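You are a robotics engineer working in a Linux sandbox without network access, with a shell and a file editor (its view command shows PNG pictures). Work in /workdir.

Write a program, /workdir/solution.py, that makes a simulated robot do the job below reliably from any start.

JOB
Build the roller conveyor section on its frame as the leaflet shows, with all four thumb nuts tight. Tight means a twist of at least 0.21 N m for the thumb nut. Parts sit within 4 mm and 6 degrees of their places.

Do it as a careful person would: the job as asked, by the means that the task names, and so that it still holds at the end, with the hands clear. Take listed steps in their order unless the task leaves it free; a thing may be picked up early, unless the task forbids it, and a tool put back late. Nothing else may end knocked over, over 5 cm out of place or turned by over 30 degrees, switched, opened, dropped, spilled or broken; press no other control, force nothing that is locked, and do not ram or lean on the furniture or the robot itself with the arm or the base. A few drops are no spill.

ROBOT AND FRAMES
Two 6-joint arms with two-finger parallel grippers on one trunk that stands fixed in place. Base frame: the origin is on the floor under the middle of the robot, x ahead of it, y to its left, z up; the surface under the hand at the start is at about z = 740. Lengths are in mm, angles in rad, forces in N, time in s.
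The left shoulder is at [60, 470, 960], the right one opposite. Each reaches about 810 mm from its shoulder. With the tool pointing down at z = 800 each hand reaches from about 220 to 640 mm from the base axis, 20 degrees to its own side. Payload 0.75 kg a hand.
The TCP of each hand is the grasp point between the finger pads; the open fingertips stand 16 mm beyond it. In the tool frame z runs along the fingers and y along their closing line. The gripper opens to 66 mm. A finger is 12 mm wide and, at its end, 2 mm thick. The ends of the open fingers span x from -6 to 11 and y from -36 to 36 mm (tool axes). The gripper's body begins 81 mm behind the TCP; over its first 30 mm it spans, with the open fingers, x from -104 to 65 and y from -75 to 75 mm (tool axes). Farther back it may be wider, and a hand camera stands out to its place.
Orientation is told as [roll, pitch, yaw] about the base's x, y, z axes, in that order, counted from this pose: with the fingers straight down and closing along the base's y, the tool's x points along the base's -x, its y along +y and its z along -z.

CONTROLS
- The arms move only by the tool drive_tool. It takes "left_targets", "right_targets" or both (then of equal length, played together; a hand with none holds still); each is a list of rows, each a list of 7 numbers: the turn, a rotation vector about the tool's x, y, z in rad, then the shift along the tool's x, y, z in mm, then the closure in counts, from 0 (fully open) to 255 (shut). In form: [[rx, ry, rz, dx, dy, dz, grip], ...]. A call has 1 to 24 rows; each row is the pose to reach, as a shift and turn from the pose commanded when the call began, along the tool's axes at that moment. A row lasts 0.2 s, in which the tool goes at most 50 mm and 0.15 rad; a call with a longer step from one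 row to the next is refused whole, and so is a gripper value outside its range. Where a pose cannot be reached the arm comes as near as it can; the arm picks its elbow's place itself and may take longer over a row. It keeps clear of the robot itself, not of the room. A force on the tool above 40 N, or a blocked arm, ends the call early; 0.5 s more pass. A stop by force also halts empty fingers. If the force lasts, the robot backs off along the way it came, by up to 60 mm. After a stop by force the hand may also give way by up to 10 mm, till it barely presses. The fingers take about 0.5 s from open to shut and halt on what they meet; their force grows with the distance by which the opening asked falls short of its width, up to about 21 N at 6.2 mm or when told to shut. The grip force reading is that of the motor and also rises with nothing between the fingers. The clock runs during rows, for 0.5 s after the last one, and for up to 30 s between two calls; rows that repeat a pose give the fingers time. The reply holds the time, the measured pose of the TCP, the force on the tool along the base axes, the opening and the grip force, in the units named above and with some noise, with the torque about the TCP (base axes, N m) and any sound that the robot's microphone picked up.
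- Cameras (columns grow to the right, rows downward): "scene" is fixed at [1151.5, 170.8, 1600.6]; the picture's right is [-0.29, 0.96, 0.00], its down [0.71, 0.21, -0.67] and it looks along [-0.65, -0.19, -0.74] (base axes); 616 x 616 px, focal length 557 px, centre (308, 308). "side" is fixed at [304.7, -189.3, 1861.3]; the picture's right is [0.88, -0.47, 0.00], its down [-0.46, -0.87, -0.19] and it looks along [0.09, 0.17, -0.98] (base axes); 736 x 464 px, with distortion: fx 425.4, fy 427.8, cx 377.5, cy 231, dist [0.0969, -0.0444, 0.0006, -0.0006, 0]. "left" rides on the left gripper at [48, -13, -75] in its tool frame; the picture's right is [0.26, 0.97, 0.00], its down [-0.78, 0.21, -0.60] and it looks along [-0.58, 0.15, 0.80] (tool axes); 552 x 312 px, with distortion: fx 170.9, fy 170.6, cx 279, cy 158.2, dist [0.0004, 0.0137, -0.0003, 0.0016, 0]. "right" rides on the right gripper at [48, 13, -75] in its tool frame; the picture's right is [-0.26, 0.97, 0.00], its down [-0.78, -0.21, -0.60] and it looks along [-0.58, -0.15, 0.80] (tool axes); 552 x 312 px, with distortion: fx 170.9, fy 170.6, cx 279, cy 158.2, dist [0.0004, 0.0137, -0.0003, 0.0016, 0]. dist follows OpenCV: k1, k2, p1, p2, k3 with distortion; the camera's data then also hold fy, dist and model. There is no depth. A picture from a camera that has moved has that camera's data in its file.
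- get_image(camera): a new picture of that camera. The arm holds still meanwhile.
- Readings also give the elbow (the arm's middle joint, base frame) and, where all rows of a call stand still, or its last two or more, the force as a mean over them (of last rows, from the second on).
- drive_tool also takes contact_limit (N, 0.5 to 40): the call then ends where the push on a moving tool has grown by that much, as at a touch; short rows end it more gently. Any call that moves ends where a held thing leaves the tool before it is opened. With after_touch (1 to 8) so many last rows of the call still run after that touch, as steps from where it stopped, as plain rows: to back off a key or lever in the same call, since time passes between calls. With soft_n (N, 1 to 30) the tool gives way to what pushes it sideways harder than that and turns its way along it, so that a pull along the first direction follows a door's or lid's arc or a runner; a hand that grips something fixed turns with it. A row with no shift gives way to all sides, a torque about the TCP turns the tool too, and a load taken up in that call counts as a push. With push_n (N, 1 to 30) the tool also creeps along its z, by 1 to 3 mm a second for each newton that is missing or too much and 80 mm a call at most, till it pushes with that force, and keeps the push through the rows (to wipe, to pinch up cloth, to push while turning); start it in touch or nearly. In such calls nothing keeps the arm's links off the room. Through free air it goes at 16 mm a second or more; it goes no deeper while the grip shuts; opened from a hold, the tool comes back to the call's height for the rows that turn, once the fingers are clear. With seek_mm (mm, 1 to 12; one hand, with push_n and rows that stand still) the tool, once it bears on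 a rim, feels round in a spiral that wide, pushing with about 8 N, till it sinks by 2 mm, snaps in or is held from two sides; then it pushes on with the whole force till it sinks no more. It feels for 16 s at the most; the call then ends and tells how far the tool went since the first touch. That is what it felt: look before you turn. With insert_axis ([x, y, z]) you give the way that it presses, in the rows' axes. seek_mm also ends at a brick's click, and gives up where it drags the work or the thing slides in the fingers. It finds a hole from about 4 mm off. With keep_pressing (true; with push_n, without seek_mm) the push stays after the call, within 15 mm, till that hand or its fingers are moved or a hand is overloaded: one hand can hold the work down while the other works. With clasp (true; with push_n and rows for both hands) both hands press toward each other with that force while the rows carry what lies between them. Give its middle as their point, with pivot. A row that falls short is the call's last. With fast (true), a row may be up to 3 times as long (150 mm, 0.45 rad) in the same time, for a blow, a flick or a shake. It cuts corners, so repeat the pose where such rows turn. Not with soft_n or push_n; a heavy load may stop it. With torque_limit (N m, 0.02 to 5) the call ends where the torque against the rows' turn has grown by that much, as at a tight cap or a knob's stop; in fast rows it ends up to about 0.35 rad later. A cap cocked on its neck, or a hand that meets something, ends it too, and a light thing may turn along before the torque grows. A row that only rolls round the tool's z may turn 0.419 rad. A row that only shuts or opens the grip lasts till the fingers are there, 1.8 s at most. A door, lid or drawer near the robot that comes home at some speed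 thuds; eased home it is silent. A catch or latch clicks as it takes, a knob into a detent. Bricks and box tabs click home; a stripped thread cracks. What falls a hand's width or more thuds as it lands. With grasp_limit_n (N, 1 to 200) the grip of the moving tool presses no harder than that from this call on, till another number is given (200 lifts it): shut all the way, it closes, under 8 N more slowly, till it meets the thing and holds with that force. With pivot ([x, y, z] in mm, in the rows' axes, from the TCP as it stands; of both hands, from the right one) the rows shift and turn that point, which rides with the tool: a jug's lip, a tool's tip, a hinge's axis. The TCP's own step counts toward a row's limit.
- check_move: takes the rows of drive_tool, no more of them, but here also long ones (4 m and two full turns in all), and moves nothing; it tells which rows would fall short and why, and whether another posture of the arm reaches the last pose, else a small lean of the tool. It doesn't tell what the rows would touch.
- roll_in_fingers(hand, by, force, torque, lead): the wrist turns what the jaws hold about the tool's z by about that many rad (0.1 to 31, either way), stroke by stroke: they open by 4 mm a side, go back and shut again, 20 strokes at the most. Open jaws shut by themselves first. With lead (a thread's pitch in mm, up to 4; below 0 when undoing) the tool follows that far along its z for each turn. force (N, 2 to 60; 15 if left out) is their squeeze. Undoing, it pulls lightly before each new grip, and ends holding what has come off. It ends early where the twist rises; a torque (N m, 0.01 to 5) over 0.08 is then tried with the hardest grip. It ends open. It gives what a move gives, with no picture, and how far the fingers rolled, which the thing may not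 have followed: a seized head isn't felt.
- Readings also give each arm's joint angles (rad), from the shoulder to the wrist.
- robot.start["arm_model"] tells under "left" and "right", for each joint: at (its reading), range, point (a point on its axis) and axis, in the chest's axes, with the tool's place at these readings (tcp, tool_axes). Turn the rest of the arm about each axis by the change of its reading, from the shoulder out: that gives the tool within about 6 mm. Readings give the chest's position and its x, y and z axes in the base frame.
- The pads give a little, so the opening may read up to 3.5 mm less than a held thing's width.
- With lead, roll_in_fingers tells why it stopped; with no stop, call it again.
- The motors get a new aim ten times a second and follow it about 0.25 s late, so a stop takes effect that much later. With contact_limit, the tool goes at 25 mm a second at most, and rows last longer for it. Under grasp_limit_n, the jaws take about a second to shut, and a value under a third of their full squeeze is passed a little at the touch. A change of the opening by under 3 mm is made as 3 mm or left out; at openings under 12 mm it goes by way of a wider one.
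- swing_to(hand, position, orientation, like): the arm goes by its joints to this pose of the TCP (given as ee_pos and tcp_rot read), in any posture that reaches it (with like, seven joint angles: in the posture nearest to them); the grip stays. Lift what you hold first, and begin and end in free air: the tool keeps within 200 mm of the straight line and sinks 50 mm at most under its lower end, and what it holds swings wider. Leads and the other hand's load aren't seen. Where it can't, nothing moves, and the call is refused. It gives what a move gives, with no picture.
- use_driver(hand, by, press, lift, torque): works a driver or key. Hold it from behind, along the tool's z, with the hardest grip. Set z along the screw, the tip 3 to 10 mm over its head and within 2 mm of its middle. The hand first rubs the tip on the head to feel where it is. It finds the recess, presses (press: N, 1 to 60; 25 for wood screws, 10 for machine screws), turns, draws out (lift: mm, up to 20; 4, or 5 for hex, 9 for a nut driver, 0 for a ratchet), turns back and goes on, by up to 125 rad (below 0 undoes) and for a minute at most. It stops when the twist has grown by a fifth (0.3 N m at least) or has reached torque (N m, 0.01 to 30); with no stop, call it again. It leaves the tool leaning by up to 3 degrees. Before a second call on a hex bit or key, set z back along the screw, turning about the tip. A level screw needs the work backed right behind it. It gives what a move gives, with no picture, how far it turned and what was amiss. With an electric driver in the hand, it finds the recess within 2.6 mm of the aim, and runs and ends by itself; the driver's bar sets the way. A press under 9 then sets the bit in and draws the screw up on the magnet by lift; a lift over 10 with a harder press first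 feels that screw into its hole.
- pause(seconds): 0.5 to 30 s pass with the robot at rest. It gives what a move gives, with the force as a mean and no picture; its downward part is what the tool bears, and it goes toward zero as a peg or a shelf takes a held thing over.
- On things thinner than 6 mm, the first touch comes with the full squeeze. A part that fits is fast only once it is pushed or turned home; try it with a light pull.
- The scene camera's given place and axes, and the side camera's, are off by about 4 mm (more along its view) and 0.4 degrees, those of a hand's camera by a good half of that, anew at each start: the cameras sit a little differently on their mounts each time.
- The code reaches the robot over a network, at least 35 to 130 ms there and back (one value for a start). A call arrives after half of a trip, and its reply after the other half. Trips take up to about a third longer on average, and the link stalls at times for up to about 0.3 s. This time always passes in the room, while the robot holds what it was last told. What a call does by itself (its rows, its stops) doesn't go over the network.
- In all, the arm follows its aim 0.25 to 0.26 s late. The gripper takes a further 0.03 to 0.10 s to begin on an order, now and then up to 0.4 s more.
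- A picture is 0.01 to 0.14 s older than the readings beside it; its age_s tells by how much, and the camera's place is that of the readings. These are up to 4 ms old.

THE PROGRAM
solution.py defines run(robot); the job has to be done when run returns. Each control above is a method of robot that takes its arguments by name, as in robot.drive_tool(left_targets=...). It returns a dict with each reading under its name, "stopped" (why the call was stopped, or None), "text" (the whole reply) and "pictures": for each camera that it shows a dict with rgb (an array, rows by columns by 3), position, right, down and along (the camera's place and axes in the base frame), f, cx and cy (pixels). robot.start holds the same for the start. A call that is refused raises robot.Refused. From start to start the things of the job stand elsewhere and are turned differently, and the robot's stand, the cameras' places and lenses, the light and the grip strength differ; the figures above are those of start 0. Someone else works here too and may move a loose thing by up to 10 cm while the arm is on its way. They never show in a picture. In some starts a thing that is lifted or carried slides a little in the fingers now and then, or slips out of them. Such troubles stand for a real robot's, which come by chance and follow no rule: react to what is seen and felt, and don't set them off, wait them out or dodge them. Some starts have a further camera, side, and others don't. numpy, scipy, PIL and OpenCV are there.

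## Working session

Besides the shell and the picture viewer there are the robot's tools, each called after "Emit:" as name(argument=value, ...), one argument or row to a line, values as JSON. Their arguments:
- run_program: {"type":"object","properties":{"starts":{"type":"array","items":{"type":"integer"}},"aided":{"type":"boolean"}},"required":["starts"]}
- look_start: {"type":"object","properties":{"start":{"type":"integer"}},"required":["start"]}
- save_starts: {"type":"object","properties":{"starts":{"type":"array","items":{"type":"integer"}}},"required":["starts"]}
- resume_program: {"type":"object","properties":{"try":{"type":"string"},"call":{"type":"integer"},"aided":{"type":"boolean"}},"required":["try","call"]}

Start 0 reads:
clock: 0.0
left_ee_pos: [333.6, 252.9, 1028.1]
left_tcp_rot: [0.007, 0.007, -0.002]
left_wrist_force: [0.5, -0.7, 0.6]
left_moment: [0.0, 0.01, -0.01]
left_gripper_width: 66.0
left_gripper_force: 0.1
left_joint angles: [0.672, -0.023, 0.0, 1.703, 0.0, 1.47, 0.668]
left_elbow: [101.1, 437.1, 1261.0]
right_ee_pos: [351.2, -41.1, 971.3]
right_tcp_rot: [-0.012, 0.007, 0.002]
right_wrist_force: [0.3, 0.5, 0.7]
right_moment: [-0.04, 0.09, -0.03]
right_gripper_width: 66.0
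right_gripper_force: 0.0
right_joint angles: [0.974, 0.614, 0.0, 0.956, 0.0, 1.585, 0.972]
right_elbow: [184.0, -286.9, 1171.2]
chest position: [-0.1, -0.0, 960.1]
chest axes: [[1.0, 0.0, 0.0], [0.0, 1.0, 0.0], [0.0, 0.0, 1.0]]
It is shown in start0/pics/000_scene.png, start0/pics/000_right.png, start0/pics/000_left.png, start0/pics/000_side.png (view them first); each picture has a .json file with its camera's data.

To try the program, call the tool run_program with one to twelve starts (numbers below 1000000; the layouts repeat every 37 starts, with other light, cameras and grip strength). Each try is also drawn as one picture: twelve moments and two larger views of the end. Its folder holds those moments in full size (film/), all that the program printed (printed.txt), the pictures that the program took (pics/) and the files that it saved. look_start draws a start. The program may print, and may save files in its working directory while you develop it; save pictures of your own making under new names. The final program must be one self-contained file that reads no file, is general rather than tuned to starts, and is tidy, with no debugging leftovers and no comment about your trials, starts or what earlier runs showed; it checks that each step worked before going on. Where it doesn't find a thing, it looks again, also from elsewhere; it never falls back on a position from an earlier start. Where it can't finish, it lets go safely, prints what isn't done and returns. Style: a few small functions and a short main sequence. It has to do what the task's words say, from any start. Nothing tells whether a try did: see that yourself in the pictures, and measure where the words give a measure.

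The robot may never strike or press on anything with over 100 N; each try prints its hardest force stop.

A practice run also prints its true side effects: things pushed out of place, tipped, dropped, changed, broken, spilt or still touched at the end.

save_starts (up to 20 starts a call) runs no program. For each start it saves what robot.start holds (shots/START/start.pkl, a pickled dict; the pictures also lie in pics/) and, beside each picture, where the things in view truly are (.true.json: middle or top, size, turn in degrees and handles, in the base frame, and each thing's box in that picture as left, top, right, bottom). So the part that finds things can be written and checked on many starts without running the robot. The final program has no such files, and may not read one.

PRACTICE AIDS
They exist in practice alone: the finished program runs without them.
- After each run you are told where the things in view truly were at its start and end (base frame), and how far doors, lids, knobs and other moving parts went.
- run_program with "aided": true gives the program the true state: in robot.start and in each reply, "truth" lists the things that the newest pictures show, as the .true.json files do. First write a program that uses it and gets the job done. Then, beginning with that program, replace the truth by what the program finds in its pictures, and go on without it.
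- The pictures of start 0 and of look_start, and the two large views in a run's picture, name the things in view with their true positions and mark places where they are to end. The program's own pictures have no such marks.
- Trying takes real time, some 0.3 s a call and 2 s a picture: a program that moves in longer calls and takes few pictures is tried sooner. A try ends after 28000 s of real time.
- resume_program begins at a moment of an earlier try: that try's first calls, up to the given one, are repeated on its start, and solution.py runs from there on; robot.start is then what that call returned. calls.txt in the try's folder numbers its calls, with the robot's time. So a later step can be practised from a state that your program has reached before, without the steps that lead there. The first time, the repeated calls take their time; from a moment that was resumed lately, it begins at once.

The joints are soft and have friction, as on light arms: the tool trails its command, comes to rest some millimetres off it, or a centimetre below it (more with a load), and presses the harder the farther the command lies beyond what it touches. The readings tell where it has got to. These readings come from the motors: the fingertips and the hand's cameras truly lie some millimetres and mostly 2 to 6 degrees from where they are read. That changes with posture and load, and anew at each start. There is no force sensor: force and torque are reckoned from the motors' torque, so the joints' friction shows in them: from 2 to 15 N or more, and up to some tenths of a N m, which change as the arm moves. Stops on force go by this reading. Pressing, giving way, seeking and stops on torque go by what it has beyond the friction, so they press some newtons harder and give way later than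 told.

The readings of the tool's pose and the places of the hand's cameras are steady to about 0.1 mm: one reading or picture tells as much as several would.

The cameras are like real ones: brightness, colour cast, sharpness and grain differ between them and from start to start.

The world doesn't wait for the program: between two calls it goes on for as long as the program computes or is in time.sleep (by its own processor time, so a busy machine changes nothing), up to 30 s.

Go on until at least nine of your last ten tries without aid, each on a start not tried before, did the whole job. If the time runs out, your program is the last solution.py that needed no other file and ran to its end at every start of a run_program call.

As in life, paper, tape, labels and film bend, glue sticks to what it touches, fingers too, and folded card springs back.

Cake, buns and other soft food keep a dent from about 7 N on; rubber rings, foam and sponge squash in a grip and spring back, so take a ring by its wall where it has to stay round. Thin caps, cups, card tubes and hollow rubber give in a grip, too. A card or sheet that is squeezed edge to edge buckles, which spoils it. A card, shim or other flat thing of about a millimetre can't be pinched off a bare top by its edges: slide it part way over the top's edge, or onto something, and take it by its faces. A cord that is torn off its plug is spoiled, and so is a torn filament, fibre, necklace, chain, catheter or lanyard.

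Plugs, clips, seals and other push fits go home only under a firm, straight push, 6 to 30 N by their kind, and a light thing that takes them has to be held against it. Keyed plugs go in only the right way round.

```bash
cd /workdir; ls -laR . | head -50; cat start0/pics/*.json; nproc; free -g; python3 -c "import cv2, scipy, numpy; print(cv2.__version__, scipy.__version__, numpy.__version__)"
```

```text
.:
total 16
drwxr-xr-x  4 agent agent 4096 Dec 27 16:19 .
drwxr-xr-x 22 root  root  4096 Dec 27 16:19 ..
drwxr-xr-x  2 agent agent 4096 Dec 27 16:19 pics
drwxr-xr-x  3 agent agent 4096 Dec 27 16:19 start0

./pics:
total 8
drwxr-xr-x 2 agent agent 4096 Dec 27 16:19 .
drwxr-xr-x 4 agent agent 4096 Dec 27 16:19 ..

./start0:
total 12
drwxr-xr-x 3 agent agent 4096 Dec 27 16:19 .
drwxr-xr-x 4 agent agent 4096 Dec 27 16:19 ..
drwxr-xr-x 2 agent agent 4096 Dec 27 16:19 pics

./start0/pics:
total 1488
drwxr-xr-x 2 agent agent   4096 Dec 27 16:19 .
drwxr-xr-x 3 agent agent   4096 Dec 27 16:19 ..
-rw-r--r-- 1 agent agent    272 Jan  1  1970 000_left.json
-rw-r--r-- 1 agent agent 293351 Jan  1  1970 000_left.png
-rw-r--r-- 1 agent agent    276 Jan  1  1970 000_right.json
-rw-r--r-- 1 agent agent 247362 Jan  1  1970 000_right.png
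-rw-r--r-- 1 agent agent    197 Jan  1  1970 000_scene.json
-rw-r--r-- 1 agent agent 465945 Jan  1  1970 000_scene.png
-rw-r--r-- 1 agent agent    276 Jan  1  1970 000_side.json
-rw-r--r-- 1 agent agent 486492 Jan  1  1970 000_side.png
{"position": [286.6, 240.1, 1103.8], "right": [-0.2543, 0.9671, 0.0088], "down": [0.7801, 0.1997, 0.593], "along": [0.5717, 0.1576, -0.8051], "f": 170.9, "cx": 279.0, "cy": 158.2, "fy": 170.6, "dist": [0.0004, 0.0137, -0.0003, 0.0016, 0], "model": "radial", "age_s": 0.04}{"position": [303.4, -27.3, 1045.8], "right": [0.2539, 0.9671, -0.0129], "down": [0.7804, -0.1969, 0.5934], "along": [0.5714, -0.1607, -0.8048], "f": 170.9, "cx": 279.0, "cy": 158.2, "fy": 170.6, "dist": [0.0004, 0.0137, -0.0003, 0.0016, 0], "model": "radial", "age_s": 0.038}{"position": [1151.5, 170.8, 1600.6], "right": [-0.2859, 0.9582, 0.0], "down": [0.7076, 0.2112, -0.6743], "along": [-0.6461, -0.1928, -0.7385], "f": 556.8, "cx": 308.0, "cy": 308.0, "age_s": 0.014}{"position": [304.7, -189.3, 1861.3], "right": [0.8821, -0.4711, 0.0], "down": [-0.4624, -0.8658, -0.1915], "along": [0.0902, 0.1689, -0.9815], "f": 425.4, "cx": 377.5, "cy": 231.0, "fy": 427.8, "dist": [0.0969, -0.0444, 0.0006, -0.0006, 0], "model": "radial", "age_s": 0.042}2
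               total        used        free      shared  buff/cache   available
Mem:               3           0           3           0           0           3
Swap:              0           0           0
4.12.0 1.16.1 2.3.5
```

View /workdir/start0/pics/000_scene.png

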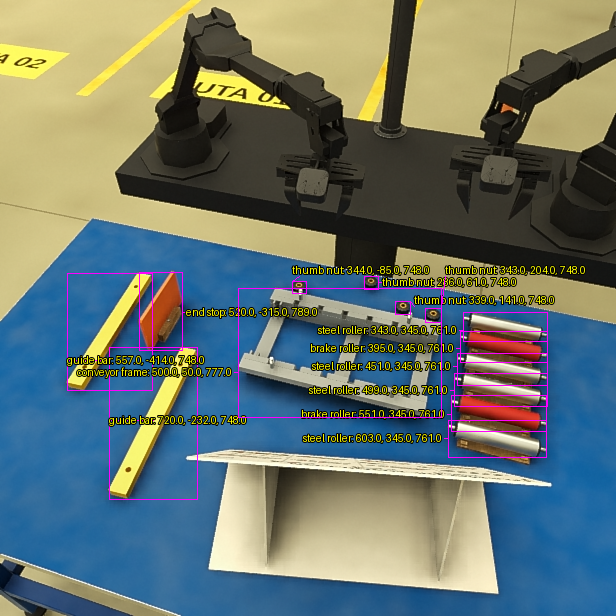

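View /workdir/start0/pics/000_right.png

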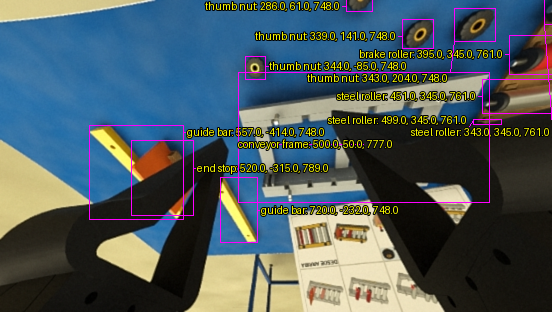

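View /workdir/start0/pics/000_left.png

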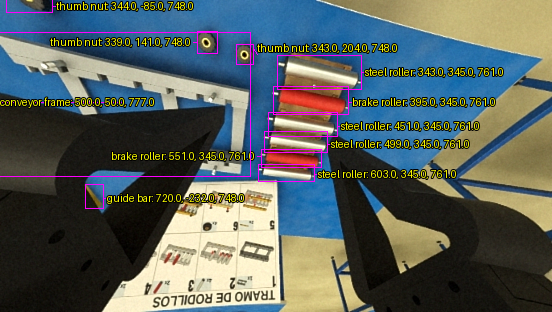

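View /workdir/start0/pics/000_side.png

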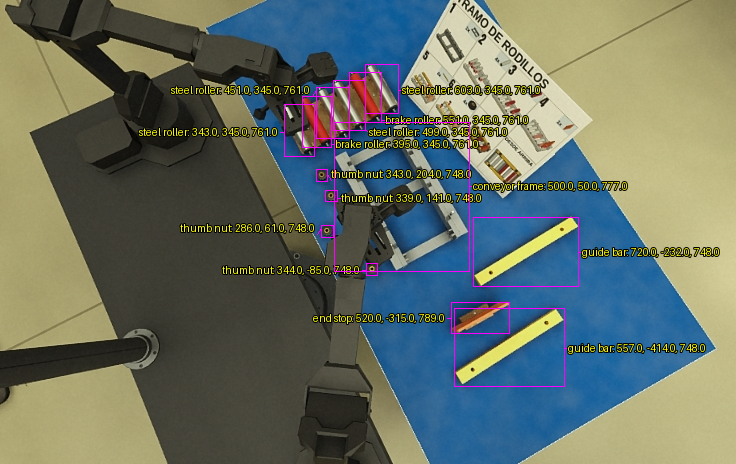

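Emit:
save_starts(
  starts=[0,1,2,3,4,5,6,7,8,9,10,11,12,13,14,15,16,17,18,19],
)

```text
shots/0: start.pkl, pics/000_scene.true.json, pics/000_right.true.json, pics/000_left.true.json, pics/000_side.true.json
shots/1: start.pkl, pics/000_scene.true.json, pics/000_right.true.json, pics/000_left.true.json, pics/000_side.true.json
shots/2: start.pkl, pics/000_scene.true.json, pics/000_right.true.json, pics/000_left.true.json, pics/000_side.true.json
shots/3: start.pkl, pics/000_scene.true.json, pics/000_right.true.json, pics/000_left.true.json, pics/000_side.true.json
shots/4: start.pkl, pics/000_scene.true.json, pics/000_right.true.json, pics/000_left.true.json, pics/000_side.true.json
shots/5: start.pkl, pics/000_scene.true.json, pics/000_right.true.json, pics/000_left.true.json, pics/000_side.true.json
shots/6: start.pkl, pics/000_scene.true.json, pics/000_right.true.json, pics/000_left.true.json, pics/000_side.true.json
shots/7: start.pkl, pics/000_scene.true.json, pics/000_right.true.json, pics/000_left.true.json, pics/000_side.true.json
shots/8: start.pkl, pics/000_scene.true.json, pics/000_right.true.json, pics/000_left.true.json, pics/000_side.true.json
shots/9: start.pkl, pics/000_scene.true.json, pics/000_right.true.json, pics/000_left.true.json, pics/000_side.true.json
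shots/10: start.pkl, pics/000_scene.true.json, pics/000_right.true.json, pics/000_left.true.json, pics/000_side.true.json
shots/11: start.pkl, pics/000_scene.true.json, pics/000_right.true.json, pics/000_left.true.json, pics/000_side.true.json
shots/12: start.pkl, pics/000_scene.true.json, pics/000_right.true.json, pics/000_left.true.json, pics/000_side.true.json
shots/13: start.pkl, pics/000_scene.true.json, pics/000_right.true.json, pics/000_left.true.json, pics/000_side.true.json
shots/14: start.pkl, pics/000_scene.true.json, pics/000_right.true.json, pics/000_left.true.json, pics/000_side.true.json
shots/15: start.pkl, pics/000_scene.true.json, pics/000_right.true.json, pics/000_left.true.json, pics/000_side.true.json
shots/16: start.pkl, pics/000_scene.true.json, pics/000_right.true.json, pics/000_left.true.json, pics/000_side.true.json
shots/17: start.pkl, pics/000_scene.true.json, pics/000_right.true.json, pics/000_left.true.json, pics/000_side.true.json
shots/18: start.pkl, pics/000_scene.true.json, pics/000_right.true.json, pics/000_left.true.json, pics/000_side.true.json
shots/19: start.pkl, pics/000_scene.true.json, pics/000_right.true.json, pics/000_left.true.json, pics/000_side.true.json
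```

Emit:
look_start(
  start=1,
)

```text
clock: 0.0
left_ee_pos: [416.9, 375.9, 1085.3]
left_tcp_rot: [0.003, 0.009, -0.003]
left_wrist_force: [0.1, 0.4, -1.4]
left_moment: [0.01, 0.03, -0.04]
left_gripper_width: 66.0
left_gripper_force: 0.0
left_joint angles: [0.258, 0.042, 0.0, 1.436, -0.002, 1.674, 0.255]
left_elbow: [129.9, 452.1, 1257.2]
right_ee_pos: [342.4, -91.4, 1025.9]
right_tcp_rot: [-0.012, 0.009, 0.0]
right_wrist_force: [1.0, -0.3, -0.3]
right_moment: [0.03, 0.0, -0.01]
right_gripper_width: 66.0
right_gripper_force: 0.1
right_joint angles: [0.93, 0.415, 0.0, 1.105, 0.0, 1.637, 0.929]
right_elbow: [164.9, -329.1, 1209.9]
chest position: [-0.1, -0.0, 960.1]
chest axes: [[1.0, -0.0002, 0.0], [0.0002, 1.0, 0.0], [0.0, 0.0, 1.0]]
pictures: runs/002_start1/pics/000_scene.png, runs/002_start1/pics/000_right.png, runs/002_start1/pics/000_left.png, runs/002_start1/pics/000_side.png
```

```bash
cd /workdir; ls shots/0 shots/0/pics; cat shots/0/pics/000_scene.true.json; echo; python3 -c "
import pickle
s=pickle.load(open('shots/0/start.pkl','rb'))
for k,v in s.items():
    if k=='pictures':
        for c,p in v.items(): print(c,{a:(b.shape if a=='rgb' else b) for a,b in p.items()})
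    else: print(k,repr(v))
"
```

```text
shots/0:
pics
start.pkl

shots/0/pics:
000_left.json
000_left.png
000_left.true.json
000_right.json
000_right.png
000_right.true.json
000_scene.json
000_scene.png
000_scene.true.json
000_side.json
000_side.png
000_side.true.json
{"time_s": 0.0, "things": [{"name": "steel roller", "centre": [343.0, 345.0, 761.0], "size": [30.0, 30.0, 162.0], "yaw": 0.0, "tilt": 90, "foot_top_z": [744.0, 777.0], "box": [463, 312, 547, 341]}, {"name": "steel roller", "centre": [451.0, 345.0, 761.0], "size": [30.0, 30.0, 162.0], "yaw": 180.0, "tilt": 90, "foot_top_z": [744.0, 778.0], "box": [457, 353, 547, 385]}, {"name": "steel roller", "centre": [499.0, 345.0, 761.0], "size": [30.0, 30.0, 162.0], "yaw": 0.0, "tilt": 90, "foot_top_z": [744.0, 777.0], "box": [454, 373, 547, 406]}, {"name": "brake roller", "centre": [395.0, 345.0, 761.0], "size": [30.0, 30.0, 162.0], "yaw": 0.0, "tilt": 90, "foot_top_z": [744.0, 777.0], "box": [460, 331, 547, 362]}, {"name": "steel roller", "centre": [603.0, 345.0, 761.0], "size": [30.0, 30.0, 162.0], "yaw": 0.0, "tilt": 90, "foot_top_z": [744.0, 777.0], "box": [448, 420, 546, 457]}, {"name": "brake roller", "centre": [551.0, 345.0, 761.0], "size": [30.0, 30.0, 162.0], "yaw": 0.0, "tilt": 90, "foot_top_z": [744.0, 777.0], "box": [451, 395, 546, 431]}, {"name": "end stop", "centre": [520.0, -315.0, 789.0], "size": [6.0, 141.0, 88.0], "yaw": -90.0, "tilt": 0, "foot_top_z": [745.0, 833.0], "box": [139, 272, 182, 350]}, {"name": "guide bar", "centre": [720.0, -232.0, 748.0], "size": [300.0, 30.0, 16.0], "yaw": 3.0, "tilt": 0, "foot_top_z": [740.0, 756.0], "box": [109, 347, 197, 499]}, {"name": "guide bar", "centre": [557.0, -414.0, 748.0], "size": [300.0, 30.0, 16.0], "yaw": -177.0, "tilt": 0, "foot_top_z": [740.0, 756.0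], "box": [67, 273, 152, 390]}, {"name": "thumb nut", "centre": [339.0, 141.0, 748.0], "size": [30.0, 30.0, 17.0], "yaw": 167.0, "tilt": 0, "foot_top_z": [740.0, 757.0], "box": [395, 301, 410, 314]}, {"name": "thumb nut", "centre": [344.0, -85.0, 748.0], "size": [30.0, 30.0, 17.0], "yaw": 42.0, "tilt": 0, "foot_top_z": [740.0, 757.0], "box": [292, 281, 306, 293]}, {"name": "thumb nut", "centre": [286.0, 61.0, 748.0], "size": [30.0, 30.0, 17.0], "yaw": 13.0, "tilt": 0, "foot_top_z": [740.0, 757.0], "box": [364, 276, 378, 289]}, {"name": "thumb nut", "centre": [343.0, 204.0, 748.0], "size": [30.0, 30.0, 17.0], "yaw": -88.0, "tilt": 0, "foot_top_z": [740.0, 757.0], "box": [425, 308, 441, 322]}, {"name": "conveyor frame", "centre": [500.0, 50.0, 777.0], "size": [340.0, 210.0, 74.0], "yaw": -90.0, "tilt": 0, "foot_top_z": [740.0, 814.0], "box": [238, 288, 441, 417]}]}
stopped None
text 'clock: 0.0\nleft_ee_pos: [333.6, 252.9, 1028.1]\nleft_tcp_rot: [0.007, 0.007, -0.002]\nleft_wrist_force: [0.5, -0.7, 0.6]\nleft_moment: [0.0, 0.01, -0.01]\nleft_gripper_width: 66.0\nleft_gripper_force: 0.1\nleft_joint angles: [0.672, -0.023, 0.0, 1.703, 0.0, 1.47, 0.668]\nleft_elbow: [101.1, 437.1, 1261.0]\nright_ee_pos: [351.2, -41.1, 971.3]\nright_tcp_rot: [-0.012, 0.007, 0.002]\nright_wrist_force: [0.3, 0.5, 0.7]\nright_moment: [-0.04, 0.09, -0.03]\nright_gripper_width: 66.0\nright_gripper_force: 0.0\nright_joint angles: [0.974, 0.614, 0.0, 0.956, 0.0, 1.585, 0.972]\nright_elbow: [184.0, -286.9, 1171.2]\nchest position: [-0.1, -0.0, 960.1]\nchest axes: [[1.0, 0.0, 0.0], [0.0, 1.0, 0.0], [0.0, 0.0, 1.0]]'
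clock 0.0
left_ee_pos [333.6, 252.9, 1028.1]
left_tcp_rot [0.007, 0.007, -0.002]
left_wrist_force [0.5, -0.7, 0.6]
left_moment [0.0, 0.01, -0.01]
left_gripper_width 66.0
left_gripper_force 0.1
left_joint angles [0.672, -0.023, 0.0, 1.703, 0.0, 1.47, 0.668]
left_elbow [101.1, 437.1, 1261.0]
right_ee_pos [351.2, -41.1, 971.3]
right_tcp_rot [-0.012, 0.007, 0.002]
right_wrist_force [0.3, 0.5, 0.7]
right_moment [-0.04, 0.09, -0.03]
right_gripper_width 66.0
right_gripper_force 0.0
right_joint angles [0.974, 0.614, 0.0, 0.956, 0.0, 1.585, 0.972]
right_elbow [184.0, -286.9, 1171.2]
chest position [-0.1, -0.0, 960.1]
chest axes [[1.0, 0.0, 0.0], [0.0, 1.0, 0.0], [0.0, 0.0, 1.0]]
scene {'position': array([1151.5,  170.8, 1600.6]), 'right': array([-0.2859,  0.9582,  0.    ]), 'down': array([ 0.7076,  0.2112, -0.6743]), 'along': array([-0.6461, -0.1928, -0.7385]), 'f': 556.8, 'cx': 308.0, 'cy': 308.0, 'age_s': 0.014, 'rgb': (616, 616, 3)}
right {'position': array([ 303.4,  -27.3, 1045.8]), 'right': array([ 0.2539,  0.9671, -0.0129]), 'down': array([ 0.7804, -0.1969,  0.5934]), 'along': array([ 0.5714, -0.1607, -0.8048]), 'f': 170.9, 'cx': 279.0, 'cy': 158.2, 'fy': 170.6, 'dist': array([ 0.0004,  0.0137, -0.0003,  0.0016,  0.    ]), 'model': 'radial', 'age_s': 0.038, 'rgb': (312, 552, 3)}
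left {'position': array([ 286.6,  240.1, 1103.8]), 'right': array([-0.2543,  0.9671,  0.0088]), 'down': array([0.7801, 0.1997, 0.593 ]), 'along': array([ 0.5717,  0.1576, -0.8051]), 'f': 170.9, 'cx': 279.0, 'cy': 158.2, 'fy': 170.6, 'dist': array([ 0.0004,  0.0137, -0.0003,  0.0016,  0.    ]), 'model': 'radial', 'age_s': 0.04, 'rgb': (312, 552, 3)}
side {'position': array([ 304.7, -189.3, 1861.3]), 'right': array([ 0.8821, -0.4711,  0.    ]), 'down': array([-0.4624, -0.8658, -0.1915]), 'along': array([ 0.0902,  0.1689, -0.9815]), 'f': 425.4, 'cx': 377.5, 'cy': 231.0, 'fy': 427.8, 'dist': array([ 0.0969, -0.0444,  0.0006, -0.0006,  0.    ]), 'model': 'radial', 'age_s': 0.042, 'rgb': (464, 736, 3)}
arm_model {'left': {'at': [0.67108, -0.02199, 0.0, 1.70414, -0.0007, 1.46939, 0.66881], 'range': [[-3.05433, 3.05433], [-1.81514, 1.22173], [0.0, 0.0], [0.03491, 3.10669], [-3.05433, 3.05433], [-1.8326, 2.19911], [-3.05433, 3.05433]], 'point': [[60.0, 470.0, -48.0], [60.0, 470.0, 0.0], [60.0, 470.0, 0.0], [101.4, 437.1, 301.2], [257.1, 313.5, 279.0], [334.9, 251.7, 267.9], [334.2, 252.4, 163.2]], 'axis': [[0.0, 0.0, -1.0], [0.6218, 0.7831, 0.0], [0.0, 0.0, 0.0], [0.6218, 0.7831, 0.0], [-0.7783, 0.618, 0.111], [0.6219, 0.7831, 0.0008], [0.0072, -0.0067, 1.0]], 'slides': [False, False, False, False, False, False, False], 'tcp': [333.6, 253.0, 68.2], 'tool_axes': [[-1.0, 0.0016, 0.0064], [0.0017, 1.0, 0.0067], [-0.0064, 0.0067, -1.0]]}, 'right': {'at': [0.97459, 0.61401, 0.0, 0.95644, -0.00017, 1.58546, 0.9718], 'range': [[-3.05433, 3.05433], [-1.81514, 1.22173], [0.0, 0.0], [0.03491, 3.10669], [-3.05433, 3.05433], [-1.8326, 2.19911], [-3.05433, 3.05433]], 'point': [[60.0, -470.0, -48.1], [60.0, -470.0, 0.0], [60.0, -470.0, 0.0], [184.4, -286.7, 210.9], [296.7, -121.2, 211.0], [352.8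, -38.4, 211.0], [352.0, -39.7, 106.3]], 'axis': [[0.0, 0.0, 1.0], [-0.8275, 0.5615, 0.0], [0.0, 0.0, 0.0], [-0.8275, 0.5615, 0.0], [0.5615, 0.8275, 0.0004], [-0.8275, 0.5615, -0.0002], [-0.0079, -0.012, -0.9999]], 'slides': [False, False, False, False, False, False, False], 'tcp': [351.3, -40.8, 11.3], 'tool_axes': [[-1.0, -0.002, 0.0072], [-0.0021, 0.9999, -0.012], [-0.0071, -0.012, -0.9999]]}}
```

Emit:
save_starts(
  starts=[20,21,22,23,24,25,26,27,28,29,30,31,32,33,34,35,36,37,38,39],
)

```text
shots/20: start.pkl, pics/000_scene.true.json, pics/000_right.true.json, pics/000_left.true.json, pics/000_side.true.json
shots/21: start.pkl, pics/000_scene.true.json, pics/000_right.true.json, pics/000_left.true.json, pics/000_side.true.json
shots/22: start.pkl, pics/000_scene.true.json, pics/000_right.true.json, pics/000_left.true.json, pics/000_side.true.json
shots/23: start.pkl, pics/000_scene.true.json, pics/000_right.true.json, pics/000_left.true.json, pics/000_side.true.json
shots/24: start.pkl, pics/000_scene.true.json, pics/000_right.true.json, pics/000_left.true.json, pics/000_side.true.json
shots/25: start.pkl, pics/000_scene.true.json, pics/000_right.true.json, pics/000_left.true.json, pics/000_side.true.json
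shots/26: start.pkl, pics/000_scene.true.json, pics/000_right.true.json, pics/000_left.true.json, pics/000_side.true.json
shots/27: start.pkl, pics/000_scene.true.json, pics/000_right.true.json, pics/000_left.true.json, pics/000_side.true.json
shots/28: start.pkl, pics/000_scene.true.json, pics/000_right.true.json, pics/000_left.true.json, pics/000_side.true.json
shots/29: start.pkl, pics/000_scene.true.json, pics/000_right.true.json, pics/000_left.true.json, pics/000_side.true.json
shots/30: start.pkl, pics/000_scene.true.json, pics/000_right.true.json, pics/000_left.true.json, pics/000_side.true.json
shots/31: start.pkl, pics/000_scene.true.json, pics/000_right.true.json, pics/000_left.true.json, pics/000_side.true.json
shots/32: start.pkl, pics/000_scene.true.json, pics/000_right.true.json, pics/000_left.true.json, pics/000_side.true.json
shots/33: start.pkl, pics/000_scene.true.json, pics/000_right.true.json, pics/000_left.true.json, pics/000_side.true.json
shots/34: start.pkl, pics/000_scene.true.json, pics/000_right.true.json, pics/000_left.true.json, pics/000_side.true.json
shots/35: start.pkl, pics/000_scene.true.json, pics/000_right.true.json, pics/000_left.true.json, pics/000_side.true.json
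shots/36: start.pkl, pics/000_scene.true.json, pics/000_right.true.json, pics/000_left.true.json, pics/000_side.true.json
shots/37: start.pkl, pics/000_scene.true.json, pics/000_right.true.json, pics/000_left.true.json, pics/000_side.true.json
shots/38: start.pkl, pics/000_scene.true.json, pics/000_right.true.json, pics/000_left.true.json, pics/000_side.true.json
shots/39: start.pkl, pics/000_scene.true.json, pics/000_right.true.json, pics/000_left.true.json, pics/000_side.true.json
```

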